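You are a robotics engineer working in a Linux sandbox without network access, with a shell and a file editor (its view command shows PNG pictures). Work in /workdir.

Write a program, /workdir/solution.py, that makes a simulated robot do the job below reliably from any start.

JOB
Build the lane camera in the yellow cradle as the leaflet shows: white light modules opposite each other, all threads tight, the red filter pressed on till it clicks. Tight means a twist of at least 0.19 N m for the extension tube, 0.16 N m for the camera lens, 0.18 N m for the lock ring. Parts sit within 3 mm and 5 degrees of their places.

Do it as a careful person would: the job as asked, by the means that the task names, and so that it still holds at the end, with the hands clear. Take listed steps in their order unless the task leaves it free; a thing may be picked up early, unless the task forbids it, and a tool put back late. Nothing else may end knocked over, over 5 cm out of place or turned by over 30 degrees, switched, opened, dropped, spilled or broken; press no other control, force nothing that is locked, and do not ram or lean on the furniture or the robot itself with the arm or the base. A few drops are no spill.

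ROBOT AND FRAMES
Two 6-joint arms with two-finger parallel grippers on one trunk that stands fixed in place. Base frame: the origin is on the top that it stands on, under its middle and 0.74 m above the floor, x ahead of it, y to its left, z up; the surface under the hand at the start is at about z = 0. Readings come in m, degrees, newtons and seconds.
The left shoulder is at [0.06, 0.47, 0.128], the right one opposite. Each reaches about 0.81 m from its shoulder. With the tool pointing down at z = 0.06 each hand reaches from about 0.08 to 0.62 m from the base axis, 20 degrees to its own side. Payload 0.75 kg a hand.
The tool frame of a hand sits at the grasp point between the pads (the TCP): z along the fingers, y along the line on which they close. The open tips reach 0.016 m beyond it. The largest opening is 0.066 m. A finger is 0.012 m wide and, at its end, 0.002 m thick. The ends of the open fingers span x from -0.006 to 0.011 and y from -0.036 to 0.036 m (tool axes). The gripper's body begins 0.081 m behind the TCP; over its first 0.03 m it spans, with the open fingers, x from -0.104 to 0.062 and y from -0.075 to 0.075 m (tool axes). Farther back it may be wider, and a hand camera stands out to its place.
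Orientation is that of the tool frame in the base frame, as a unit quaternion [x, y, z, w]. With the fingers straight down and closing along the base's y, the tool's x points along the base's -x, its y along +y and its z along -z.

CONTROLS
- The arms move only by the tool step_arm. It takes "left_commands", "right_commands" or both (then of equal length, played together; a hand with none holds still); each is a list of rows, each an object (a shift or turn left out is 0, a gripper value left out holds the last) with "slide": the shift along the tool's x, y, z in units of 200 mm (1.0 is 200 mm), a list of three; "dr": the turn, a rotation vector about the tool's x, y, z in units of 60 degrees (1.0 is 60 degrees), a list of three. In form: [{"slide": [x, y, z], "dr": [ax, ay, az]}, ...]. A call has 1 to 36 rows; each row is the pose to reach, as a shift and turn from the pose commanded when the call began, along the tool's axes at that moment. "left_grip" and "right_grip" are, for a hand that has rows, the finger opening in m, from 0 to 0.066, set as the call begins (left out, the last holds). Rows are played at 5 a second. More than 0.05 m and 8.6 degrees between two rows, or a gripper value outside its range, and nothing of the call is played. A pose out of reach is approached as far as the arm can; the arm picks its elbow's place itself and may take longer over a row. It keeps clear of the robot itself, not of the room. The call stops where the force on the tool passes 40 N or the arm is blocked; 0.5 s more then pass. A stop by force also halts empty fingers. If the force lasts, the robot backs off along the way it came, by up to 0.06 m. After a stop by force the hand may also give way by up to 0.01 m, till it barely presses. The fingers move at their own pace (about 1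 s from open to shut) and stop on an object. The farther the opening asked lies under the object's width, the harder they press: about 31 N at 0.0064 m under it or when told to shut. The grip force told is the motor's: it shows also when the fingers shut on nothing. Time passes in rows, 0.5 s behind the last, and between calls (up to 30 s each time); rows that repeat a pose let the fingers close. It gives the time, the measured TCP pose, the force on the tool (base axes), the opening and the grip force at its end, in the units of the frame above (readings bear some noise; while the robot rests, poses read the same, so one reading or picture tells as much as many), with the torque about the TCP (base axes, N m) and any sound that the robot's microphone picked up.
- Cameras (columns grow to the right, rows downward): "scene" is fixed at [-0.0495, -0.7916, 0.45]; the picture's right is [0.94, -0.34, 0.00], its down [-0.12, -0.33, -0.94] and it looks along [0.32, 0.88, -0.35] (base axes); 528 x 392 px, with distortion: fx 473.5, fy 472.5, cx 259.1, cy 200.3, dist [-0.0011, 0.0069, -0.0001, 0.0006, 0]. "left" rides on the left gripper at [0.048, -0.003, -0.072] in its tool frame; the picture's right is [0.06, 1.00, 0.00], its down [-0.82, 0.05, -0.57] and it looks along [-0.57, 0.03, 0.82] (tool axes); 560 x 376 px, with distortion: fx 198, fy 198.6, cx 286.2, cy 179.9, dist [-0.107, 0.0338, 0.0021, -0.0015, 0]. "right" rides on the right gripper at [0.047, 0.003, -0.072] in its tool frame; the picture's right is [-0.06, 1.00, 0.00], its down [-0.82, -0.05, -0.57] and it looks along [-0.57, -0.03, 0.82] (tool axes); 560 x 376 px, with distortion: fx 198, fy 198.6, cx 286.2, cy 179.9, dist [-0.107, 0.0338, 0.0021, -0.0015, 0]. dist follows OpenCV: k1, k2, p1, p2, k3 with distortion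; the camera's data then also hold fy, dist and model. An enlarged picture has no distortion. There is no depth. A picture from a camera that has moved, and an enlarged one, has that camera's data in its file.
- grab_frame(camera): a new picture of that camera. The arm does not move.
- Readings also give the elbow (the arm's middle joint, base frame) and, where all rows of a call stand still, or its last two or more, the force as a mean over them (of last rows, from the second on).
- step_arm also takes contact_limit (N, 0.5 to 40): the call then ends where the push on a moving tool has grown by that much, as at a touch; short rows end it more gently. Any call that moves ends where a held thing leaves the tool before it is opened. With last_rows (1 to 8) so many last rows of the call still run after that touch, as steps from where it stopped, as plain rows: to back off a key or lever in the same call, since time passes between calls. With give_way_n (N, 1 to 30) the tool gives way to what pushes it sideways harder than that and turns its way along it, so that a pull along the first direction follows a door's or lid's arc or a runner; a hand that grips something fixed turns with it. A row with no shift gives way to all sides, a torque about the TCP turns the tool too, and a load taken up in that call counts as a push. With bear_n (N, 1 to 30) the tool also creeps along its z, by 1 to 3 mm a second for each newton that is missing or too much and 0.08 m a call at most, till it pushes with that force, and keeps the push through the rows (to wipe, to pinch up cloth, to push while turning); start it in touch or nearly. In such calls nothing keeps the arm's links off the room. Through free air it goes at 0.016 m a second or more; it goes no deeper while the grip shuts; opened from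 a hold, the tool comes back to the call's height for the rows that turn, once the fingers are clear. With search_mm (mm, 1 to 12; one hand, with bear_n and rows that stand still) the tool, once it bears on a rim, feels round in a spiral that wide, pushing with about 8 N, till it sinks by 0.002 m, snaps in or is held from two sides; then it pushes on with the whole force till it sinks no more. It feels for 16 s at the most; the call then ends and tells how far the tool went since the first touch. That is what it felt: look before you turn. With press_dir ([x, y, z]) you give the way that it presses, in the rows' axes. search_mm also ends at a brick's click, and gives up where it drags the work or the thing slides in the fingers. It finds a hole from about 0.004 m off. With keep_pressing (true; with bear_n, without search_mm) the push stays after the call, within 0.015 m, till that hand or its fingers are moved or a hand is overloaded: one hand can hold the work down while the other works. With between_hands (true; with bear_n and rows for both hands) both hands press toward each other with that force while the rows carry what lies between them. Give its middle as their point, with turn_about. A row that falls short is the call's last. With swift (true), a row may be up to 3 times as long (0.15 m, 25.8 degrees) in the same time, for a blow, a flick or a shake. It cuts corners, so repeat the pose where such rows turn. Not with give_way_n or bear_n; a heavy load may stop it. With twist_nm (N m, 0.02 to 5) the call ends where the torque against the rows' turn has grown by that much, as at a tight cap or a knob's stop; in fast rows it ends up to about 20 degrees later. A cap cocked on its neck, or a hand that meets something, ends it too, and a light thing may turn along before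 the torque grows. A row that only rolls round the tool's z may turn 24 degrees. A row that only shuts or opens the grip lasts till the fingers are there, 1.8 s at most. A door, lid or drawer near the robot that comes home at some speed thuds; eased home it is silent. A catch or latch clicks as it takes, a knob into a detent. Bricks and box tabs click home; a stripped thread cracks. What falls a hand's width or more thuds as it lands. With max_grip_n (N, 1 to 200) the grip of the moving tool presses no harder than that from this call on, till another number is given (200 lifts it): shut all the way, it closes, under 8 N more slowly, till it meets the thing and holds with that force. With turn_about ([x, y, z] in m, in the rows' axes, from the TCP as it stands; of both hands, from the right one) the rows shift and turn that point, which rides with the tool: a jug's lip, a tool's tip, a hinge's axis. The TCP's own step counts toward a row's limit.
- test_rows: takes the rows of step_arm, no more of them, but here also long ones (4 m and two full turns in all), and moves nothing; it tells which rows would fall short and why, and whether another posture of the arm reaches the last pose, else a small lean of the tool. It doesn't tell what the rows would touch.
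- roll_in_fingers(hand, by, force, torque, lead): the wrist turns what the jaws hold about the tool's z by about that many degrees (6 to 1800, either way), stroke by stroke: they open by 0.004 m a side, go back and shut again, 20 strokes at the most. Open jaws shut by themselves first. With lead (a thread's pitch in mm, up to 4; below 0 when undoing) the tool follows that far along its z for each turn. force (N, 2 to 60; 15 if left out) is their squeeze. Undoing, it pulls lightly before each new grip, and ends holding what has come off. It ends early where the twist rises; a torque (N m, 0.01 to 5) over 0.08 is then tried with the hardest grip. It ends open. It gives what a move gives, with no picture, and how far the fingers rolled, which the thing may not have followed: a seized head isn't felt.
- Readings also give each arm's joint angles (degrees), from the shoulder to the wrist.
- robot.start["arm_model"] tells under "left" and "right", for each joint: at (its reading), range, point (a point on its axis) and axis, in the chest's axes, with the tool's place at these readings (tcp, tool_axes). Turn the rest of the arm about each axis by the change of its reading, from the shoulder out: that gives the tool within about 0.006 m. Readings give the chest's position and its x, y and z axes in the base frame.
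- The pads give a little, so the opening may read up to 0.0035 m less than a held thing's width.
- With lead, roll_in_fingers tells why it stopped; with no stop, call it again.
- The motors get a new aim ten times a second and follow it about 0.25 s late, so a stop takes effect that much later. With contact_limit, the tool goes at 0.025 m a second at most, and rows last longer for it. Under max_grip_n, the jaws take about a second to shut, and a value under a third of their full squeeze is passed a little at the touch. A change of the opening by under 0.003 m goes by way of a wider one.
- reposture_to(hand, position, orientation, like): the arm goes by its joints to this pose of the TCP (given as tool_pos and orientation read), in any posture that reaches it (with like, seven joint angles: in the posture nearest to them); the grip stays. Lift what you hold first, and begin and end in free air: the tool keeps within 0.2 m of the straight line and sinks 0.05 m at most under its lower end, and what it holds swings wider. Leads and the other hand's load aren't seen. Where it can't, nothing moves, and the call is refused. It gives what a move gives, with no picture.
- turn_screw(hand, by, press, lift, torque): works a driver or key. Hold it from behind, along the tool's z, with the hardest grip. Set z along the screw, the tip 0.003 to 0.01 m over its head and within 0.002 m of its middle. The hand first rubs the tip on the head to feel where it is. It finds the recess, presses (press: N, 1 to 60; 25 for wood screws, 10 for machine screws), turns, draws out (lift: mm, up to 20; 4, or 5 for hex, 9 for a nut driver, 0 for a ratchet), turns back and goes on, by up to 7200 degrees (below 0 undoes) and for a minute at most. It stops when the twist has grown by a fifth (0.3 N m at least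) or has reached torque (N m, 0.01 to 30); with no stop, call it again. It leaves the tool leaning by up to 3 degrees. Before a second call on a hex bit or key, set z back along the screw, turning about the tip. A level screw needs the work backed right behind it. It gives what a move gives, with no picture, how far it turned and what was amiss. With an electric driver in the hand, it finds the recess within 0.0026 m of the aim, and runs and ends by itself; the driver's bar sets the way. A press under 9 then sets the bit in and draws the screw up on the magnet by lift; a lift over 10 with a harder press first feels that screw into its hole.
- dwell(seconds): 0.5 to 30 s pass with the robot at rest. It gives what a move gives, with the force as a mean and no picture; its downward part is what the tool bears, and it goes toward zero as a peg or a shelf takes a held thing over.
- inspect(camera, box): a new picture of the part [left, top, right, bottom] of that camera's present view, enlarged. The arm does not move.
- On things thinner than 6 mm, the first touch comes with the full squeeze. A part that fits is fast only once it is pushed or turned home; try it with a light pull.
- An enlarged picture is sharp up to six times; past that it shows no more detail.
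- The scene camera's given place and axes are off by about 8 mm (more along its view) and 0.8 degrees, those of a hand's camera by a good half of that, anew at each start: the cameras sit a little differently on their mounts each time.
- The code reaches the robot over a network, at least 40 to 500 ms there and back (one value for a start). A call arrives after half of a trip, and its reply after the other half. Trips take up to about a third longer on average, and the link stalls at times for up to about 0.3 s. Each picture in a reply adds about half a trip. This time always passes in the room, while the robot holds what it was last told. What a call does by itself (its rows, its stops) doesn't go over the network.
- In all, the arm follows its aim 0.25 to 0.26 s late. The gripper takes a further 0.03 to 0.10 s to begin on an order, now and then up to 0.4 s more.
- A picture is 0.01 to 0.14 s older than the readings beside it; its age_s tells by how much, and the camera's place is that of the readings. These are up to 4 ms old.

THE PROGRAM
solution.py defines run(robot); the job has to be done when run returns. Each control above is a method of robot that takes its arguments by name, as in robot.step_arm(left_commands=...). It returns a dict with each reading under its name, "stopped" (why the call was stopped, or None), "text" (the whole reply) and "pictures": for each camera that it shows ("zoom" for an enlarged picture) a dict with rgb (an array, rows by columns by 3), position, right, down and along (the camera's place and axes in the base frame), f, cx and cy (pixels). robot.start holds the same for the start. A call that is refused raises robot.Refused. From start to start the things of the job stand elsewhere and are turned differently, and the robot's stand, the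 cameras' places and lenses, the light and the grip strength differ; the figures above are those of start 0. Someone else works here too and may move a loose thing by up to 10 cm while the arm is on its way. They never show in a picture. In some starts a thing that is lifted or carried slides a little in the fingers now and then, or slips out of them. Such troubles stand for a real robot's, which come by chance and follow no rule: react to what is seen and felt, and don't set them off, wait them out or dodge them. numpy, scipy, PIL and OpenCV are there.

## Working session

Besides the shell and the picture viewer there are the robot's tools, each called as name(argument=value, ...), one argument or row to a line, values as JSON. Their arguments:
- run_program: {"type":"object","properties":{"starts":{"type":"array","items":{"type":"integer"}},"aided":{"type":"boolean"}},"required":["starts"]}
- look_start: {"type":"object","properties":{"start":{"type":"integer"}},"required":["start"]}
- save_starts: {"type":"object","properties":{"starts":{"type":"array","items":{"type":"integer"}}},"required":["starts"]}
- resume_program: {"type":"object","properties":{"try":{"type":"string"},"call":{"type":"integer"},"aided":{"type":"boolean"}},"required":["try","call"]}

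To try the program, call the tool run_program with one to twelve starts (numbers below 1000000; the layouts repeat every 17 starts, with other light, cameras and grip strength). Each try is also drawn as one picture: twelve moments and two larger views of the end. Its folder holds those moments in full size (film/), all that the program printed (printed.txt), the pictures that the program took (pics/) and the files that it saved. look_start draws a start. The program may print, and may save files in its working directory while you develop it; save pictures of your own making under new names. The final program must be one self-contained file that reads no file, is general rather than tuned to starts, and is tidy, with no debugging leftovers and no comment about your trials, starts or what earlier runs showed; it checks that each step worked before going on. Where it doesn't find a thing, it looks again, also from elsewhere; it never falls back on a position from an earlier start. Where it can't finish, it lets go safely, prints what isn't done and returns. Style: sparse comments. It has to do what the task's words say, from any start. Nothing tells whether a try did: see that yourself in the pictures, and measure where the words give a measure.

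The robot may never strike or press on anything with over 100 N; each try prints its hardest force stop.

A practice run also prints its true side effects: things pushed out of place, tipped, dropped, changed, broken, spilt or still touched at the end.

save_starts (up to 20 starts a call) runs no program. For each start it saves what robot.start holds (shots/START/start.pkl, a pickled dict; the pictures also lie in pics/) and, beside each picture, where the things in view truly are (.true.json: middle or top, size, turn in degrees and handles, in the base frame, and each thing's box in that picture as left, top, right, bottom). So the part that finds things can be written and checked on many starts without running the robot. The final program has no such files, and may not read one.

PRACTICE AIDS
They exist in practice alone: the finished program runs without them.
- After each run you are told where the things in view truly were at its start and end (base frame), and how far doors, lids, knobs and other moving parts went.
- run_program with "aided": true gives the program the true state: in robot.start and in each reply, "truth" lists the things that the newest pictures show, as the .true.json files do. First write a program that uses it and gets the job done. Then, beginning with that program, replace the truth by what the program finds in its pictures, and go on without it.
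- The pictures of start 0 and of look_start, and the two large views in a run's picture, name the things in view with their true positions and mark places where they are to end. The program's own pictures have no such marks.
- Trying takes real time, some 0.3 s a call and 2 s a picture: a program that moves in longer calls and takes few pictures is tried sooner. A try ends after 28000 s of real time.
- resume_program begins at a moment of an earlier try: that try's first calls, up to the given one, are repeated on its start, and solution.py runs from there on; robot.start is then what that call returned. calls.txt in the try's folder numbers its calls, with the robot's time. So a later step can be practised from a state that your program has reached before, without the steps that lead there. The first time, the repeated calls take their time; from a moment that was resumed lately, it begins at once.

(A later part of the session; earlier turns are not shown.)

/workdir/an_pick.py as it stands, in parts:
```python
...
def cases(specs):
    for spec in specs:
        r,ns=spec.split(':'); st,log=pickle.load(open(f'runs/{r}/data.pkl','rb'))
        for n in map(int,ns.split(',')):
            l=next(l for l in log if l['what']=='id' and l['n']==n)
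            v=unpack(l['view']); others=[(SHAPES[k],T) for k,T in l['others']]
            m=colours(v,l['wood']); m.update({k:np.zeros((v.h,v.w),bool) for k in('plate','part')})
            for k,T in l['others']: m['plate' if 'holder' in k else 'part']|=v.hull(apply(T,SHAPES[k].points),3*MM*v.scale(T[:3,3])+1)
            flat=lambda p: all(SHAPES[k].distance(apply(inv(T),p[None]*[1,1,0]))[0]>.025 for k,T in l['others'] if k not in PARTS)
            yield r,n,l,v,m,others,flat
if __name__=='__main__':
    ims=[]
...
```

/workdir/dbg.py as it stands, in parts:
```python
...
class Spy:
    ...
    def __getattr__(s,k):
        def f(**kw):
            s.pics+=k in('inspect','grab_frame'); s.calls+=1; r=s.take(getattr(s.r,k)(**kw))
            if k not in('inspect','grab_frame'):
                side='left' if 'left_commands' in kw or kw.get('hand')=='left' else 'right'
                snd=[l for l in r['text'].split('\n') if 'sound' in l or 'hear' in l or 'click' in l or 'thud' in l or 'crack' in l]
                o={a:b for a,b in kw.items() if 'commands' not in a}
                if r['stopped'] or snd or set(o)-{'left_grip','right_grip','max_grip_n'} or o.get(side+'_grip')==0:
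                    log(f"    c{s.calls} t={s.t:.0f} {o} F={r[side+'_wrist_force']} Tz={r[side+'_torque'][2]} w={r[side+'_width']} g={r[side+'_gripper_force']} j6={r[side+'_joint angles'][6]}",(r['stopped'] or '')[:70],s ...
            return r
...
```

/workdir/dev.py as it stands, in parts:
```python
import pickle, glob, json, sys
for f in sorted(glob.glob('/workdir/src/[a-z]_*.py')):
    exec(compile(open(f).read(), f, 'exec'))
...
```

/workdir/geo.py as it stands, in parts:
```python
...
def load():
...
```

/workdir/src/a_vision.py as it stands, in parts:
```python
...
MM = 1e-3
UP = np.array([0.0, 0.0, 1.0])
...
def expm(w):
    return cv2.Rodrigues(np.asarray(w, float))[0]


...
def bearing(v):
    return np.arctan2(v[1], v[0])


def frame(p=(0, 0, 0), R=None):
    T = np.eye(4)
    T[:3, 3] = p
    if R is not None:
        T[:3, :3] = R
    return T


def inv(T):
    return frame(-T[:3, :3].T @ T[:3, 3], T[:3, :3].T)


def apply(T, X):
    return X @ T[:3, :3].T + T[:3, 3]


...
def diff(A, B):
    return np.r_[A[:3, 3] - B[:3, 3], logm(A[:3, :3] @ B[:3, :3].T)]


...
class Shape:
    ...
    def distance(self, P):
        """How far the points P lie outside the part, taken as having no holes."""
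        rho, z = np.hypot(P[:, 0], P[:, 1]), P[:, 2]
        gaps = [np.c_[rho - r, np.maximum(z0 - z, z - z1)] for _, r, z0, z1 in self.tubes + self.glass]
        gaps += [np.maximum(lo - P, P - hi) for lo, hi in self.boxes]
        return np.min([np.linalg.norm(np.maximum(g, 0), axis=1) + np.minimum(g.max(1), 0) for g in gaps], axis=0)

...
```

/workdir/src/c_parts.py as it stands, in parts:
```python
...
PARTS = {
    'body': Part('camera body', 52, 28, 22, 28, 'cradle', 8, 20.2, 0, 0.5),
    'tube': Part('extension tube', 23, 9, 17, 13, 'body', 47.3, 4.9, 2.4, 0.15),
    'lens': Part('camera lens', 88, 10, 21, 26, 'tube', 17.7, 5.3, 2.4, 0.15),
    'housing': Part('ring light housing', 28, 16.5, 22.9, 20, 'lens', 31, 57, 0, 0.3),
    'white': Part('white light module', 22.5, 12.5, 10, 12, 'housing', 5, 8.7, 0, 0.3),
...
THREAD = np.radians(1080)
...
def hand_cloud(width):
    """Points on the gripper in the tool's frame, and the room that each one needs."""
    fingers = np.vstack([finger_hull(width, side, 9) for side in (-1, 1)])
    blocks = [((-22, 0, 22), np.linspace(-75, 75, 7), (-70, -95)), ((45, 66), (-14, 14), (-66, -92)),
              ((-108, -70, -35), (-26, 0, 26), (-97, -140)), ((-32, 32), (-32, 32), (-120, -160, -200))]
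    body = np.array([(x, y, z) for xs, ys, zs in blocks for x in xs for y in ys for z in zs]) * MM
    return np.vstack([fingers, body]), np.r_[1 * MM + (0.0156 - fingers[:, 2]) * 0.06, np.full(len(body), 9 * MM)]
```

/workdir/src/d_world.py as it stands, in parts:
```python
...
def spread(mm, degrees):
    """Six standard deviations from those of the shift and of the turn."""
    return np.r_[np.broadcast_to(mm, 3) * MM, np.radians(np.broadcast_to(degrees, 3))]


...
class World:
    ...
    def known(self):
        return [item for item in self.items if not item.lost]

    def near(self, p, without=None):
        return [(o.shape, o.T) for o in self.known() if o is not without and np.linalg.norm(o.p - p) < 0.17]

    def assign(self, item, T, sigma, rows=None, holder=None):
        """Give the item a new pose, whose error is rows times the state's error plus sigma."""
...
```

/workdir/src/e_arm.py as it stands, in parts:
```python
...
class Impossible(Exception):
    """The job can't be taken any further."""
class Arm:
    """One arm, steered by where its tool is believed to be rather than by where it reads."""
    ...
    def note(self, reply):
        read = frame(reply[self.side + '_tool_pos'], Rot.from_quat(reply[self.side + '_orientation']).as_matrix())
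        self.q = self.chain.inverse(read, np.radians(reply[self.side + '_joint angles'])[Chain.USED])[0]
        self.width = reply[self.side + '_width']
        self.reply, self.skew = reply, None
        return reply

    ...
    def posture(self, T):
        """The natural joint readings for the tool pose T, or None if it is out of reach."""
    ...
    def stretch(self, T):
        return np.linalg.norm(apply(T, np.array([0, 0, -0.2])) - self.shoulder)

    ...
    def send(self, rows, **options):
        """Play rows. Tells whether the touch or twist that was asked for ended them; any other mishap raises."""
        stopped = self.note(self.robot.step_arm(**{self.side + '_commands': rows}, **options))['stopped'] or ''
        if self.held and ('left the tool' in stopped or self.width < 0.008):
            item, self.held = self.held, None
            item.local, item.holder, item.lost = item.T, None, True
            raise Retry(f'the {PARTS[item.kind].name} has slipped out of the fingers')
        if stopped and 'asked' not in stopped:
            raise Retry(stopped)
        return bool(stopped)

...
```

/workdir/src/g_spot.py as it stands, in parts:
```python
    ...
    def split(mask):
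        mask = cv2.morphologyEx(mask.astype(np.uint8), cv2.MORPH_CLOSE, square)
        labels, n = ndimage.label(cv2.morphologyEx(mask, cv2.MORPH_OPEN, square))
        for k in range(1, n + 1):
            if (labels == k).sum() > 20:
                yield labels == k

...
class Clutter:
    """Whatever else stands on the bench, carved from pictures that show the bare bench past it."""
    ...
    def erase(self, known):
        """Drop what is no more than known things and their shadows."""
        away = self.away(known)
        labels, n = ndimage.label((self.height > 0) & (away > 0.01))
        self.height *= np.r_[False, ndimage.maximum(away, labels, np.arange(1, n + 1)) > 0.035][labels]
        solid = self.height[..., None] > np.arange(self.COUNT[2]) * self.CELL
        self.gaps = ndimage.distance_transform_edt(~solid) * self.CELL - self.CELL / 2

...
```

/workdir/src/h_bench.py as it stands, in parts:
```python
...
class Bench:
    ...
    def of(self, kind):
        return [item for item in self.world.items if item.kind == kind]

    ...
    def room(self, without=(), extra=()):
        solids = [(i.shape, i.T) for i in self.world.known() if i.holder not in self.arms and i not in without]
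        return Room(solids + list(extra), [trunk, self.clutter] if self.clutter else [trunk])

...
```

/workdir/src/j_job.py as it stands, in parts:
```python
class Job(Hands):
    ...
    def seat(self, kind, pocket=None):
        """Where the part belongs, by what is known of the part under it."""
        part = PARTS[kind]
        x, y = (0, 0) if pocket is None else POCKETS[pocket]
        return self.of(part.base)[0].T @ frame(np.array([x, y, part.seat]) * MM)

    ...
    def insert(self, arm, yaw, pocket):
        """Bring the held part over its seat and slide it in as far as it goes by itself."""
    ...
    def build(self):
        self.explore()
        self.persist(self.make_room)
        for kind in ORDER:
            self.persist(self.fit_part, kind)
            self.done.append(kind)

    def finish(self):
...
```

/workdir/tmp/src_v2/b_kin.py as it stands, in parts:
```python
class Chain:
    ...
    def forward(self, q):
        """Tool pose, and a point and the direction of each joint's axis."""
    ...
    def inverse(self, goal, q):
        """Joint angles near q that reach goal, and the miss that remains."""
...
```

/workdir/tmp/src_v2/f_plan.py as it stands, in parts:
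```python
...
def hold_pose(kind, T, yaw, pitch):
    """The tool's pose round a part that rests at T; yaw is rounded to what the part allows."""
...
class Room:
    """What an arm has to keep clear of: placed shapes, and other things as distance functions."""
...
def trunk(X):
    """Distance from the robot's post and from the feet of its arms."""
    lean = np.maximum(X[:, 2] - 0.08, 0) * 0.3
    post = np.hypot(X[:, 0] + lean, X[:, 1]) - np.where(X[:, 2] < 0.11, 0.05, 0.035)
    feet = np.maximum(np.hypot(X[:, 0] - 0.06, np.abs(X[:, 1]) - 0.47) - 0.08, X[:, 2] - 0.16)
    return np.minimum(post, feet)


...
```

run_program(
  starts=[8,9],
  aided=true,
)

```text
start 8: the program ran to its end; ended at 157 s after 57 calls; force stops 0; side effects: none; picture: runs/017_start8/film.png
truly, at the start (base frame, m): camera body middle [0.437, 0.057, 0.026], turned 21.0 degrees; ring light housing middle [0.153, 0.167, 0.014], turned 54.0 degrees; white light module middle [0.133, -0.164, 0.011], turned 176.0 degrees; red light module middle [0.377, -0.29, 0.011], turned -80.0 degrees; red light module middle [0.233, 0.019, 0.011], turned 161.0 degrees; white light module middle [0.19, 0.06, 0.011], turned 8.0 degrees; red light module middle [0.176, -0.27, 0.011], turned 163.0 degrees; red light module middle [0.096, -0.084, 0.011], turned -24.0 degrees; window cover middle [0.328, -0.075, 0.008], turned -94.0 degrees; extension tube middle [0.439, 0.239, 0.012], turned 130.0 degrees; camera lens middle [0.229, 0.409, 0.044], turned -148.0 degrees; lock ring middle [0.302, 0.211, 0.007], turned -74.0 degrees; red filter middle [0.301, 0.391, 0.009], turned 95.0 degrees; module holder middle [0.3, -0.21, 0.005], turned -90.0 degrees; optics holder middle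 [0.32, 0.33, 0.005], turned -90.0 degrees; leaflet middle [0.589, 0.08, 0.133], turned -90.0 degrees
truly, at the end (base frame, m): camera body middle [0.437, 0.057, 0.026], turned 21.0 degrees; ring light housing middle [0.153, 0.167, 0.014], turned 54.0 degrees; white light module middle [0.133, -0.164, 0.011], turned 176.0 degrees; red light module middle [0.377, -0.29, 0.011], turned -80.0 degrees; red light module middle [0.233, 0.019, 0.011], turned 161.0 degrees; white light module middle [0.19, 0.06, 0.011], turned 8.0 degrees; red light module middle [0.176, -0.27, 0.011], turned 163.0 degrees; red light module middle [0.096, -0.084, 0.011], turned -24.0 degrees; window cover middle [0.328, -0.075, 0.008], turned -94.0 degrees; extension tube middle [0.439, 0.239, 0.012], turned 130.0 degrees; camera lens middle [0.229, 0.409, 0.044], turned -148.0 degrees; lock ring middle [0.302, 0.211, 0.007], turned -74.0 degrees; red filter middle [0.301, 0.391, 0.009], turned 95.0 degrees; steel nest pin middle [0.246, -0.386, 0.041], turned -90.0 degrees; steel nest pin middle [0.3, -0.386, 0.041], turned -90.0 degrees; steel nest pin middle [0.3, -0.44, 0.041], turned -90.0 degrees
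Giving up: no hand reaches the place of the camera body. Not fitted: camera body, extension tube, camera lens, ring light housing, white light module, white light module, red light module, red light module, red light module, red light module, window cover, lock ring, red filter
cpu 77

start 9: the program did not end by itself; ended at 30611 s after 24332 calls; force stops 0; side effects: camera lens is still touched; picture: runs/017_start9/film.png
truly, at the start (base frame, m): camera body middle [0.404, 0.146, 0.026], turned 34.0 degrees; ring light housing middle [0.144, -0.159, 0.014], turned -48.0 degrees; white light module middle [0.221, -0.052, 0.011], turned -130.0 degrees; red light module middle [0.322, 0.08, 0.011], turned -173.0 degrees; red light module middle [0.434, -0.367, 0.011], turned 172.0 degrees; white light module middle [0.162, -0.34, 0.011], turned 90.0 degrees; red light module middle [0.288, -0.155, 0.011], turned -174.0 degrees; red light module middle [0.508, -0.277, 0.011], turned 50.0 degrees; window cover middle [0.413, -0.155, 0.008], turned -87.0 degrees; extension tube middle [0.311, 0.344, 0.012], turned 47.0 degrees; camera lens middle [0.126, 0.0, 0.044], turned -75.0 degrees; lock ring middle [0.408, 0.022, 0.007], turned -171.0 degrees; red filter middle [0.222, 0.057, 0.009], turned -22.0 degrees; leaflet middle [0.6, -0.001, 0.133], turned -89.0 degrees; optics holder middle [0.32, 0.23, 0.005], turned -90.0 degrees; module holder middle [0.3, -0.31, 0.005], turned -90.0 degrees
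truly, at the end (base frame, m): camera body middle [0.31, -0.02, 0.034], turned 90.0 degrees; ring light housing middle [0.144, -0.159, 0.014], turned -48.0 degrees; white light module middle [0.221, -0.052, 0.011], turned -130.0 degrees; red light module middle [0.265, 0.093, 0.011], turned -174.0 degrees; red light module middle [0.434, -0.367, 0.011], turned 172.0 degrees; white light module middle [0.162, -0.34, 0.011], turned 90.0 degrees; red light module middle [0.288, -0.155, 0.011], turned -174.0 degrees; red light module middle [0.508, -0.277, 0.011], turned 50.0 degrees; window cover middle [0.413, -0.155, 0.008], turned -87.0 degrees; extension tube middle [0.31, -0.02, 0.067], turned 29.0 degrees; camera lens middle [0.31, -0.02, 0.12], turned -63.0 degrees; lock ring middle [0.408, 0.022, 0.007], turned -171.0 degrees; red filter middle [0.222, 0.057, 0.009], turned -22.0 degrees; optics holder middle [0.32, 0.23, 0.005], turned -90.0 degrees; leaflet middle [0.6, -0.001, 0.133], turned -89.0 degrees; module holder middle [0.3, -0.31, 0.005], turned -90.0 degrees
Trying again: the red light module is not where it was
```

```bash
cd /workdir; head -c 30000 runs/017_start9/log.txt | grep -v "^   id" | sed -n 12,175p | cut -c1-230
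```

```text
  look 30 r cradle 0.87 
{'module holder': -0.4, 'optics holder': -0.6, 'cradle': -0.0, 'body': 1.9, 'tube': 0.7, 'lens': 1.0, 'housing': 0.4, 'red': 0.7, 'white': 1.0, 'cover': -0.2, 'ring': 1.1, 'filter': 0.1}
t=113 c58 RELOCATE red[326.3  80.8   0.3]  
t=113 c58 PICK red[326.3  80.8   0.3] right cost0.3 yaw60 pitch15
  look 31 r red 0.00 [0. 0. 0. 0. 0.]  TRUE [0.269, 0.092] z0.0 yaw-173 tilt0
  look 32 r red 0.00 [0. 0. 0. 0. 0.]  TRUE [0.265, 0.093] z0.0 yaw-174 tilt0
!!!! pick Retry('the red light module is not where it was')
t=149 c62 SEEK red[326.3  80.8   0.3]
  look 33 r cradle 0.84 
t=154 c66 FIT_PART body
t=154 c66 RELOCATE body[409.5 145.3   0.2] 
t=154 c66 PICK body[409.5 145.3   0.2] right cost2.5 yaw32 pitch45
  look 35 r body 0.81 [-1.1 -0.6  0.2  0.1  0.1]  TRUE [0.404, 0.146] z0.0 yaw34 tilt0
    settle x1 [ 2.3 -1.6 -3.1 -0.2  0.2  0. ]
  look 36 r body 0.83 [0.1 0.  0.1 0.1 0.1]  TRUE [0.404, 0.146] z0.0 yaw34 tilt0
    settle x1 [-1.4 -0.1 -0.3 -0.3  0.1 -0. ]
  look 37 r body 0.77 [ 0.4  0.2 -0.  -0.2  0.1]  TRUE [0.404, 0.146] z0.0 yaw34 tilt0
    settle x3 [ 0.2  0.2 -0.9 -0.2 -0.1  0.4]
    c77 t=198 {'max_grip_n': 200, 'right_grip': 0.0} F=[-2.7, -5.8, 3.6] Tz=0.07 w=0.0435 g=32.4 j6=49.3  
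  look 38 r body 0.72 [-3.1  0.   3.  -0.4 -0.7]  TRUE [0.404, 0.143] z0.002 yaw34 tilt1
t=200 c79 SET_DOWN right  
  look 39 r body 0.65 
  look 40 r body 0.73 [ 2.1 -0.  -3.1  0.  -0.5]  TRUE [0.143, 0.144] z0.03 yaw91 tilt1
    settle x2 [-0.6  0.4 -0.4 -0.4 -0.1  0. ]
    c85 t=212 {'contact_limit': 5} F=[-0.7, 0.4, 0.5] Tz=-0.02 w=0.0435 g=32.3 j6=-31.3 stopped in row 8 (right hand): the force on the tool changed by as muc 
  look 41 r body 0.87 [ 0.2 -0.9 -0.7 -0.6 -0.2]  TRUE [0.143, 0.149] z0.0 yaw91 tilt0
t=215 c88 PICK body[146.2 150.8   1. ] left cost0.2 yaw271 pitch0
  look 42 l body 0.82 [ 0.1 -0.7  0.3  0.1  0.1]  TRUE [0.143, 0.149] z0.0 yaw91 tilt0
    settle x1 [ 0.9  0.6 -0.   0.1 -0.2  0. ]
  look 43 l body 0.82 [-0.2 -0.1  0.2  0.1  0.1]  TRUE [0.143, 0.149] z0.0 yaw91 tilt0
    settle x1 [-0.2  0.3  0.7 -0.3  0.   0.2]
  look 44 l body 0.80 [-0.2 -0.2  0.  -0.   0.1]  TRUE [0.143, 0.149] z0.0 yaw91 tilt0
    settle x4 [-1.3  0.1 -0.2  0.  -0.1 -0.1]
    c101 t=240 {'max_grip_n': 200, 'left_grip': 0.0} F=[-0.2, 1.1, 4.1] Tz=-0.04 w=0.0434 g=32.5 j6=-16.4  
  look 45 l body 0.75 [ 0.5 -0.1 -0.2  0.2  0.4]  TRUE [0.144, 0.151] z0.016 yaw91 tilt1
t=241 c103 INSERT left  
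    travel lack 24
  look 46 l cradle 0.83; body 0.68 
  look 47 l body 0.70 [ 0.  -0.   0.1  0.1  0.1]; cradle 0.81 [ 0.  0. -0. -0. -0.]  TRUE [0.311, -0.022] z0.052 yaw90 tilt0
    settle x1 [ 2.8  0.9  1.3  0.1 -0.3  0.6]
  look 48 l body 0.72 [-0.  -0.   0.   0.1  0. ]; cradle 0.85 [-0.  0. -0. -0. -0.]  TRUE [0.307, -0.021] z0.034 yaw89 tilt1
    settle x2 [ 0.6 -0.7  0.4 -0.1  0.1  0.1]
  look 49 l body 0.71 [-0.1  0.   0.  -0.  -0.1]; cradle 0.84 [ 0.  0. -0. -0. -0.]  TRUE [0.31, -0.019] z0.03 yaw90 tilt1
    settle x5 [ 0.1  1.2 -0.6 -0.  -0.1  0.1]
    misfit [ 1.2 23.8  0.1]
    c117 t=264 {'contact_limit': 5} F=[-2.9, 4.2, -2.7] Tz=-0.01 w=0.0434 g=32.6 j6=-29.4 stopped in row 8 (left hand): the force on the tool changed by as much 
    misfit [ 0.7 17.4  0.6]
    c118 t=267 {'contact_limit': 7} F=[-0.8, 2.2, -0.6] Tz=0.01 w=0.0434 g=32.8 j6=-29.4 stopped in row 8 (left hand): the force on the tool changed by as much 
    misfit [0.2 0.8 0.8]
  look 50 l body 0.71 [-0.1 -0.   0.   0.  -0.2]; cradle 0.85 [-0. -0. -0. -0. -0.]  TRUE [0.31, -0.02] z0.008 yaw90 tilt0
    misfit [0.1 0.8 0.6]
t=269 c120 CONFIRM left body[311.9 -20.    8.5] 
    misfit [0.1 0.8 0.6]
  look 51 l body 0.76 [-0.1  0.5  0.3 -0.7  0. ]; cradle 0.85 [ 0.1 -0.  -0.   0.  -0. ]  TRUE [0.31, -0.02] z0.008 yaw90 tilt0
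    misfit [0.6 1.1 0.6]
t=271 c122 FIT_PART tube
t=271 c122 PICK tube[317.5 345.5  -0.3] left cost0.2 yaw330 pitch0
    travel lack 41
  look 52 l tube 0.74 [ 0.5 -1.3  0.1  0.1  0. ]  TRUE [0.311, 0.344] z0.0 yaw47 tilt0
    settle x1 [-0.2  0.8  0.3 -0.3 -0.1  0.1]
  look 53 l tube 0.79 [ 0.1 -0.4  0.   0.1  0.1]  TRUE [0.311, 0.344] z0.0 yaw47 tilt0
    settle x1 [ 0.4  1.  -0.4  0.4  0.   0.1]
  look 54 l tube 0.81 [-0.  -0.1  0.   0.1  0.1]  TRUE [0.311, 0.344] z0.0 yaw47 tilt0
    settle x2 [ 0.5  0.4 -1.1  0.2  0.2 -0.1]
    c132 t=293 {'max_grip_n': 200, 'left_grip': 0.0} F=[-0.2, 0.4, 2.9] Tz=-0.01 w=0.0325 g=33.2 j6=-5.1  
  look 55 l tube 0.80 [ 0.4  0.1 -0.4  0.1  0.6]  TRUE [0.311, 0.345] z0.019 yaw47 tilt0
t=294 c134 INSERT left  
    travel lack 40
  look 56 l cradle 0.90; body 0.81; tube 0.72 
  look 57 l tube 0.86 [-0.1  0.  -0.   0.2 -0.3]; body 0.69 [ 0.2 -0.1  0.  -0.   0. ]; cradle 0.81  TRUE [0.31, -0.02] z0.083 yaw17 tilt1
    settle x1 [-0.4  0.6 -0.2  0.3  0.1  0.4]
  look 58 l tube 0.86 [ 0.1 -0.  -0.   0.1  0.1]; body 0.66 [-0.  -0.1  0.   0.   0. ]; cradle 0.91  TRUE [0.31, -0.021] z0.067 yaw16 tilt2
    settle x2 [ 0.8  1.4 -1.7  0.1 -0.  -0.2]
  look 59 l tube 0.85 [-0. -0.  0.  0. -0.]; body 0.68 [0. 0. 0. 0. 0.]; cradle 0.92  TRUE [0.309, -0.021] z0.064 yaw17 tilt2
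    settle x5 [-0.1 -0.3 -0.2  0.2 -0.1 -0.2]
    misfit [0.3 8.1 0.2]
    c148 t=323 {'contact_limit': 5} F=[-0.7, -0.4, 1.2] Tz=-0.02 w=0.0325 g=32.8 j6=1.1 stopped in row 8 (left hand): the force on the tool changed by as much 
    misfit [0.2 2.5 0.3]
  look 60 l tube 0.59 [ 1.9 -0.1  0.6  0.2  4.9]; body 0.64 [ 0.  0.  0. -0. -0.]; cradle 0.92  TRUE [0.31, -0.02] z0.058 yaw17 tilt0
    misfit [1.5 2.  4.8]
t=323 c149 SCREW left tube[311.4 -18.5  57.1] 
  look 61 l tube 0.67 [-0.5  0.1  0.3  0.5  1.2]; body 0.68 [ 0. -0.  0. -0. -0.]; cradle 0.93  TRUE [0.31, -0.02] z0.058 yaw17 tilt0
    misfit [1.9 2.3 5.9]
    settle x2 [-0.3 -0.2  0.8 -0.1 -0.2  0.2]
    c156 t=334 {'max_grip_n': 15, 'left_grip': 0.0} F=[1.3, -1.7, 5.6] Tz=0.01 w=0.033 g=12.4 j6=146.6  
    c157 t=340 {'twist_nm': 0.08} F=[-0.3, 1.2, 1.3] Tz=0.02 w=0.033 g=12.3 j6=-144.8  
    settle x3 [-0.5  0.5 -0.4  0.   0.2 -0.3]
    c163 t=351 {'max_grip_n': 15, 'left_grip': 0.0} F=[0.9, -3.4, 5.0] Tz=0.0 w=0.0329 g=15.1 j6=146.3  
    c164 t=360 {'twist_nm': 0.08} F=[-0.6, 0.3, 3.5] Tz=0.05 w=0.0329 g=14.9 j6=-144.7  
    settle x3 [ 0.1 -0.   0.5 -0.  -0.1  0.2]
    c170 t=370 {'max_grip_n': 15, 'left_grip': 0.0} F=[1.1, -2.3, 8.8] Tz=0.02 w=0.0331 g=12.4 j6=146.8  
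    c171 t=379 {'twist_nm': 0.08} F=[-0.8, 1.5, 0.0] Tz=0.01 w=0.0331 g=12.4 j6=-144.9  
    settle x2 [ 0.9  0.2  0.7  0.3  0.2 -0. ]
    c176 t=388 {'max_grip_n': 15, 'left_grip': 0.0} F=[1.8, -0.8, 4.5] Tz=-0.01 w=0.0337 g=12.5 j6=146.7  
    c177 t=389 {'twist_nm': 0.08} F=[0.0, 1.2, -0.8] Tz=-0.2 w=0.0329 g=14.6 j6=138.7 stopped in row 3 (left hand): the torque grew by the amount asked; the 
TURNED 882.057072120002
t=389 c177 TIGHTEN left tube[310.9 -18.4  57.4]  
    settle x2 [ 0.4 -0.4  1.3 -0.2  0.1  0.2]
    c181 t=395 {'max_grip_n': 200, 'left_grip': 0.0} F=[0.3, -3.3, 6.9] Tz=-0.03 w=0.0325 g=33.1 j6=140.5  
    c182 t=400 {'twist_nm': 0.2565} F=[-0.9, 1.7, -0.4] Tz=0.06 w=0.0325 g=33.1 j6=96.2  
    settle x2 [ 0.1 -0.6  0.2 -0.4 -0.3  0. ]
    c186 t=405 {'max_grip_n': 200, 'left_grip': 0.0} F=[1.3, -3.2, 7.2] Tz=0.01 w=0.0322 g=33.1 j6=96.0  
    c187 t=410 {'twist_nm': 0.2565} F=[0.4, -3.2, 3.7] Tz=0.05 w=0.0322 g=33.1 j6=51.7  
    settle x2 [ 0.5  0.1 -0.1 -0.   0.1 -0.4]
    c191 t=416 {'max_grip_n': 200, 'left_grip': 0.0} F=[-1.0, 1.6, 3.5] Tz=0.0 w=0.0322 g=33.1 j6=51.9  
    c192 t=421 {'twist_nm': 0.2565} F=[-1.4, 1.5, 1.5] Tz=0.02 w=0.0322 g=33.4 j6=7.2  
    settle x2 [ 0.7 -0.   0.2 -0.  -0.   0.1]
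    c196 t=426 {'max_grip_n': 200, 'left_grip': 0.0} F=[0.4, -0.9, 7.1] Tz=-0.01 w=0.0323 g=32.4 j6=7.4  
    c197 t=432 {'twist_nm': 0.2565} F=[-0.5, -0.3, 4.3] Tz=0.05 w=0.0323 g=33.1 j6=-37.1  
    settle x3 [-0.1  0.7 -0.5 -0.1  0.1  0.2]
    c202 t=438 {'max_grip_n': 200, 'left_grip': 0.0} F=[0.5, -2.9, 9.1] Tz=-0.04 w=0.0322 g=33.3 j6=-37.4  
    c203 t=444 {'twist_nm': 0.2565} F=[0.4, -1.4, -1.6] Tz=0.0 w=0.0322 g=33.4 j6=-55.5 stopped in row 11 (left hand): the torque grew by the amount asked; th 
t=445 c204 CONFIRM left tube[310.9 -18.4  57.4] 
    misfit [0. 0. 0.]
  look 62 l tube 0.83 [ 0.1 -1.  -0.4  0.2 -0.2]; body 0.66 [ 0.1 -0.2 -0.  -0.  -0. ]; cradle 0.88  TRUE [0.31, -0.02] z0.055 yaw28 tilt0
    misfit [ 0.8 -0.4  0.3]
t=446 c206 FIT_PART lens
t=446 c206 PICK lens[127.7   2.1  -0.1] right cost0.3 yaw45 pitch0
    travel lack 41
  look 63 r lens 0.91 [ 0.4  0.3  0.2  0.2 -0.1]  TRUE [0.126, 0.0] z0.0 yaw-75 tilt0
    settle x1 [-0.4 -0.1 -1.7 -0.1  0.1 -0.1]
  look 64 r lens 0.89 [-0.3 -0.1  0.   0.1 -0. ]  TRUE [0.126, 0.0] z0.0 yaw-75 tilt0
    settle x1 [-1.6  0.5  0.2  0.1 -0.   0.2]
  look 65 r lens 0.71 [ 0.2  0.2  0.   0.1 -0.1]  TRUE [0.126, 0.0] z0.0 yaw-75 tilt0
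    settle x1 [ 0.4 -0.5  0.1  0.   0.2  0.1]
    c216 t=471 {'max_grip_n': 200, 'right_grip': 0.0} F=[0.9, 0.1, 6.0] Tz=-0.02 w=0.0408 g=33.2 j6=35.6  
  look 66 r lens 0.82 [-0.1 -0.  -0.3 -0.  -0.3]  TRUE [0.125, -0.001] z0.012 yaw-75 tilt1
t=473 c218 INSERT right  
  look 67 r cradle 0.92; lens 0.87; body 0.63; tube 0.90 
  look 68 r lens 0.86 [ 0.  -0.   0.   0.   0.1]; tube 0.90 [ 0. -0.  0.  0.  0.]; cradle 0.92; body 0.62  TRUE [0.312, -0.02] z0.108 yaw-60 tilt1
    settle x1 [ 3.6 -2.7  1.1  0.1 -0.2 -0.3]
  look 69 r lens 0.85 [-0.1 -0.   0.  -0.   0. ]; tube 0.00 [-0.  0.  0.  0.  0.]; cradle 0.96; body 0.59  TRUE [0.308, -0.017] z0.083 yaw-60 tilt1
    settle x2 [ 0.7 -0.4  0.6 -0.2 -0.2 -0.2]
  look 70 r lens 0.81 [-0.  0. -0.  0. -0.]; tube 0.00 [-0.1  0.1  0.   0.   0. ]; cradle 0.93; body 0.60  TRUE [0.311, -0.019] z0.077 yaw-60 tilt1
    settle x5 [-0.2  0.1  2.5  0.3 -0.  -0.2]
    misfit [0.3 5.8 0.3]
    c232 t=495 {'contact_limit': 5} F=[0.1, -1.0, -1.7] Tz=0.01 w=0.0406 g=32.5 j6=-0.7 stopped in row 5 (right hand): the force on the tool changed by as muc 
    misfit [0.1 3.3 0.2]
  look 71 r lens 0.82 [ 0.1 -0.   0.1  0.   0. ]; tube 0.00 [-0. -0.  0.  0.  0.]; cradle 0.92; body 0.66  TRUE [0.311, -0.02] z0.076 yaw-60 tilt1
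    misfit [0.4 3.6 0.4]
t=495 c233 SCREW right lens[311.9 -20.4  76.6] 
  look 72 r lens 0.80 [-0.5 -0.4 -0.   0.3 -0.4]; tube 0.00 [-0. -0.  0.  0.  0.]; cradle 0.92; body 0.70  TRUE [0.31, -0.02] z0.076 yaw-60 tilt0
    misfit [0.9 3.6 0.3]
    settle x2 [ 0.2 -0.1  0.3  0.3 -0.3  0. ]
    c240 t=505 {'max_grip_n': 15, 'right_grip': 0.0} F=[-1.4, -1.5, -0.3] Tz=0.01 w=0.0413 g=11.7 j6=-0.5  
    c241 t=506 {'twist_nm': 0.08} F=[-1.6, -1.3, 0.9] Tz=-0.01 w=0.0413 g=12.3 j6=-0.5  
    settle x2 [-0.4 -0.1 -0.3 -0.2 -0.2 -0. ]
    c246 t=513 {'max_grip_n': 15, 'right_grip': 0.0} F=[0.5, 2.3, 6.3] Tz=-0.01 w=0.0412 g=12.5 j6=-0.8  
    c247 t=513 {'twist_nm': 0.08} F=[-0.9, 1.5, 5.4] Tz=-0.04 w=0.0412 g=12.5 j6=-0.8  
    settle x2 [-0.1  0.4  0.5  0.3 -0.2 -0. ]
    c252 t=520 {'max_grip_n': 15, 'right_grip': 0.0} F=[-0.2, 0.9, 4.8] Tz=-0.01 w=0.041 g=12.5 j6=-0.7  
    c253 t=521 {'twist_nm': 0.08} F=[-0.6, 0.8, 5.7] Tz=0.05 w=0.0407 g=12.5 j6=-0.5  
    settle x3 [-1.2  0.5  0.5 -0.3 -0.1 -0.1]
    c259 t=529 {'max_grip_n': 15, 'right_grip': 0.0} F=[-1.5, 0.2, 5.0] Tz=0.0 w=0.0412 g=12.4 j6=-0.7  
    c260 t=530 {'twist_nm': 0.08} F=[-1.8, -0.3, 4.8] Tz=-0.01 w=0.0412 g=13.1 j6=-0.7  
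    settle x3 [ 1.7 -1.  -0.3  0.  -0.1 -0.1]
    c266 t=538 {'max_grip_n': 15, 'right_grip': 0.0} F=[1.1, 0.8, 4.5] Tz=-0.01 w=0.0409 g=12.4 j6=-0.5  
    c267 t=539 {'twist_nm': 0.08} F=[-0.1, 0.4, 4.6] Tz=0.03 w=0.0409 g=12.9 j6=-0.5  
    settle x2 [-0.3  0.1  0.6  0.   0.2  0.2]
    c272 t=545 {'max_grip_n': 15, 'right_grip': 0.0} F=[-1.2, -2.8, 1.5] Tz=0.01 w=0.0411 g=12.4 j6=-0.3  
    c273 t=546 {'twist_nm': 0.08} F=[-1.1, -2.1, 1.4] Tz=-0.04 w=0.0411 g=12.7 j6=-0.3  
    settle x2 [-0.3 -0.8 -0.4  0.2 -0.1 -0. ]
    c278 t=553 {'max_grip_n': 15, 'right_grip': 0.0} F=[0.5, 1.2, 3.9] Tz=-0.05 w=0.041 g=12.9 j6=-0.3  
    c279 t=554 {'twist_nm': 0.08} F=[-0.2, 1.7, 2.8] Tz=-0.04 w=0.041 g=12.1 j6=-0.3  
```

```bash
cd /workdir && du -sh runs/017_start9; rm -rf runs/017_start9/pics; head -c 60000 runs/017_start9/log.txt > tmp/l && mv tmp/l runs/017_start9/log.txt; ls runs/017_start9 | head -30 | tr '\n' ' '; cat > fake.py <<'E'
# dry run of the job logic with a perfect fake robot; python3 fake.py runs/016_start2 ...
import sys,pickle,glob,time,numpy as np
src=''.join(open(f).read() for f in sorted(glob.glob('/workdir/src/[a-z]_*.py')))
exec(compile(src,'src_all','exec'))
open('/workdir/src_all','w').write(src)
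np.set_printoptions(precision=0,suppress=True,linewidth=200)
V='-v' in sys.argv
class FakeRobot:
    class Refused(Exception): pass
    def __init__(s,start): s.start=start; s.state=dict(start); s.calls=0; s.clock=0; s.turned=0; s.cmd={}
    def step_arm(s,**kw):
        side='left' if 'left_commands' in kw else 'right'; rows=kw[side+'_commands']; job=s.job
        arm=[a for a in job.arms if a.side==side][0]; s.calls+=1; assert 1<=len(rows)<=36 and s.calls<3000
        T0=arm.chain.forward(arm.q)[0]; q=arm.q; last=np.eye(4); stopped=None; text=''
        if side+'_grip' in kw:
            w=kw[side+'_grip']
            if w==0:
                tip=apply(T0,.011*UP); near=[i for i in job.world.known() if i.kind in PARTS and i.shape.distance(apply(inv(i.T),tip[None]))[0]<.001]
                w=2*PARTS[near[-1].kind].half*MM-.001 if near else 0
            s.state[side+'_width']=w
        for r in rows:
            D=frame(np.array(r.get('slide',[0,0,0]))*.2,expm(np.array(r['dr'])*np.pi/3)); d=diff(D,last); last=D
            if np.linalg.norm(d[:3])>.05 or np.linalg.norm(d[3:])>np.radians(8.6 if 'slide' in r else 24): print('ROW TOO LONG',d*1e3)
            q,miss=arm.chain.inverse(T0@D,q); s.clock+=.2
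            if miss>1e-3: print('MISS',miss)
            if 'twist_nm' in kw:
                s.turned+=d[5]
                if s.turned>THREAD: stopped='asked'; break
            if 'contact_limit' in kw and arm.held:
                T=arm.chain.forward(q)[0]@arm.held.local; k=arm.held.kind; s.turned=0
                on=T[2,3]>.004 and np.hypot(*(T[:3,3]-job.of('cradle')[0].p)[:2])<.045
                if (T[2,3]<job.seat(k)[2,3]+(PARTS[k].fast+1)*MM) if on else apply(T,arm.held.shape.points)[:,2].min()<.001: stopped='asked'; break
            if 'bear_n' in kw: text='click'
        T=arm.chain.forward(q)[0]; s.clock+=.9
        s.state.update({side+'_tool_pos':T[:3,3],side+'_orientation':Rot.from_matrix(T[:3,:3]).as_quat(),side+'_joint angles':np.degrees(np.insert(q,2,0)),'stopped':stopped,'text':text,'clock':s.clock})
        return dict(s.state)
Arm.FRICTION=Arm.FRICTION*0
class Fake(Job):
    pics=0
    def explore(s):
        items,height=pickle.load(open(s.folder+'/world.pkl','rb'))
        for i,(k,T,lost) in zip(s.world.items,items):
            if not lost: s.world.assign(i,T,spread(1,1))
        c=s.clutter=Clutter.__new__(Clutter); c.grid=np.moveaxis(np.indices(c.COUNT[:2]+(1,)),0,-1)[:,:,0]*c.CELL+c.CORNER; c.height=height
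        c.erase(Room([(i.shape,i.T) for i in s.world.known()],[trunk]).aside); s.wood={a:0 for a in s.arms}
    def look(s,arm,items=(),*a): s.pics+=1; return None,{i:1 for i in items}
    def seek(s,item): raise Impossible('lost '+item.kind)
    def travel(s,arm,T):
        lack=super().travel(arm,T)
        if lack>.004: print('   lack',round(lack*1e3),arm.side,T[:3,3]*1e3,arm.held and arm.held.kind)
    def pick(s,item,h):
        if V or h.pitch or h.cost>1.5: print(' pick',item.kind,item.p*1e3,h.arm.side,round(h.cost,1),np.degrees([h.yaw,h.pitch]))
        super().pick(item,h)
    def set_down(s,arm,foot,yaw,axis=UP):
        print('  down',arm.held.kind,foot*1e3,axis); super().set_down(arm,foot,yaw,axis)
def make(folder):
    r=FakeRobot(pickle.load(open(folder+'/data.pkl','rb'))[0] if glob.glob(folder+'/data.pkl') else pickle.load(open('runs/006_start9/data.pkl','rb'))[0]); j=r.job=Fake(r); j.folder=folder; return j
if __name__=='__main__':
  for folder in [a for a in sys.argv[1:] if a[0]!='-']:
    print('=====',folder); t=time.time(); j=make(folder)
    try: j.build()
    except (Impossible,Retry) as e: print('FAIL',repr(e))
    j.finish(); print('cpu',round(time.time()-t),'calls',j.robot.calls,'clock',round(j.robot.clock),'pics',j.pics)
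E
python3 - <<'E'
exec(open('fake.py').read().split("if __name__")[0])
np.set_printoptions(precision=3)
for f in('runs/017_start8','runs/017_start9'):
    j=make(f); j.explore(); room=j.room()
    for arm in j.arms:
        T=hold_pose('body',j.seat('body'),bearing(j.seat('body')[:3,0])+(np.pi if arm.side=='left' else 0),0); q=arm.posture(T)
        print(f,arm.side,arm.stretch(T),q)
        if q is None: continue
        joints=arm.chain.forward(q)[1]; links=np.vstack([np.linspace(joints[1], joints[2], 6)[3:], np.linspace(joints[2], joints[4], 7)])
        print(np.c_[links,j.clutter(links),trunk(links)]); p,n=hand_cloud(.056); print((room.distance(apply(T,p))-n).min())
E
python3 -c "
import cv2,numpy as np
cv2.imwrite('tmp/a.png',np.hstack([cv2.imread(f'runs/017_start{n}/map.png') for n in (8,9)]))"
```

```text
30M	runs/017_start9
calls.txt film film.png log.txt map.png printed.txt solution.py v001.jpg v015.jpg v019.jpg v022.jpg v023.jpg v024.jpg v025.jpg v026.jpg v027.jpg v028.jpg v029.jpg v030.jpg v031.jpg v032.jpg v033.jpg v035.jpg v036.jpg v037.jpg v038.jpg v039.jpg v040.jpg v041.jpg v042.jpg runs/017_start8 left 0.4851105377302132 [0.997 0.484 1.481 0.001 1.177 0.986]
[[0.122 0.373 0.271 0.009 0.111]
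 [0.143 0.341 0.318 0.055 0.158]
 [0.164 0.309 0.366 0.111 0.206]
 [0.164 0.309 0.366 0.111 0.206]
 [0.189 0.27  0.347 0.14  0.187]
 [0.214 0.231 0.328 0.178 0.204]
 [0.239 0.192 0.308 0.222 0.251]
 [0.264 0.153 0.289 0.267 0.297]
 [0.289 0.115 0.27  0.287 0.33 ]
 [0.314 0.076 0.251 0.258 0.339]]
0.007973146528424544
runs/017_start8 right 0.612250378867843 None
runs/017_start9 left 0.5663318633878466 [1.091 0.796 0.922 0.001 1.423 1.078]
[[ 0.131  0.334  0.228  0.069  0.074]
 [ 0.155  0.288  0.262  0.116  0.125]
 [ 0.178  0.243  0.295  0.168  0.176]
 [ 0.178  0.243  0.295  0.168  0.176]
 [ 0.201  0.199  0.288  0.215  0.226]
 [ 0.224  0.155  0.281  0.263  0.275]
 [ 0.247  0.111  0.273  0.261  0.29 ]
 [ 0.27   0.067  0.266  0.238  0.297]
 [ 0.293  0.024  0.258  0.215  0.312]
 [ 0.315 -0.02   0.251  0.192  0.332]]
0.00793486733387935
runs/017_start9 right 0.5288396137368385 [ 1.065  0.635  1.216 -0.001  1.29  -2.066]
[[ 0.126 -0.351  0.252  0.179  0.092]
 [ 0.148 -0.312  0.293  0.21   0.133]
 [ 0.17  -0.272  0.334  0.235  0.174]
 [ 0.17  -0.272  0.334  0.235  0.174]
 [ 0.193 -0.23   0.32   0.258  0.194]
 [ 0.216 -0.188  0.306  0.287  0.242]
 [ 0.239 -0.146  0.293  0.269  0.29 ]
 [ 0.263 -0.104  0.279  0.245  0.304]
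 [ 0.286 -0.062  0.265  0.221  0.312]
 [ 0.309 -0.02   0.251  0.198  0.326]]
0.007934526984006016
```

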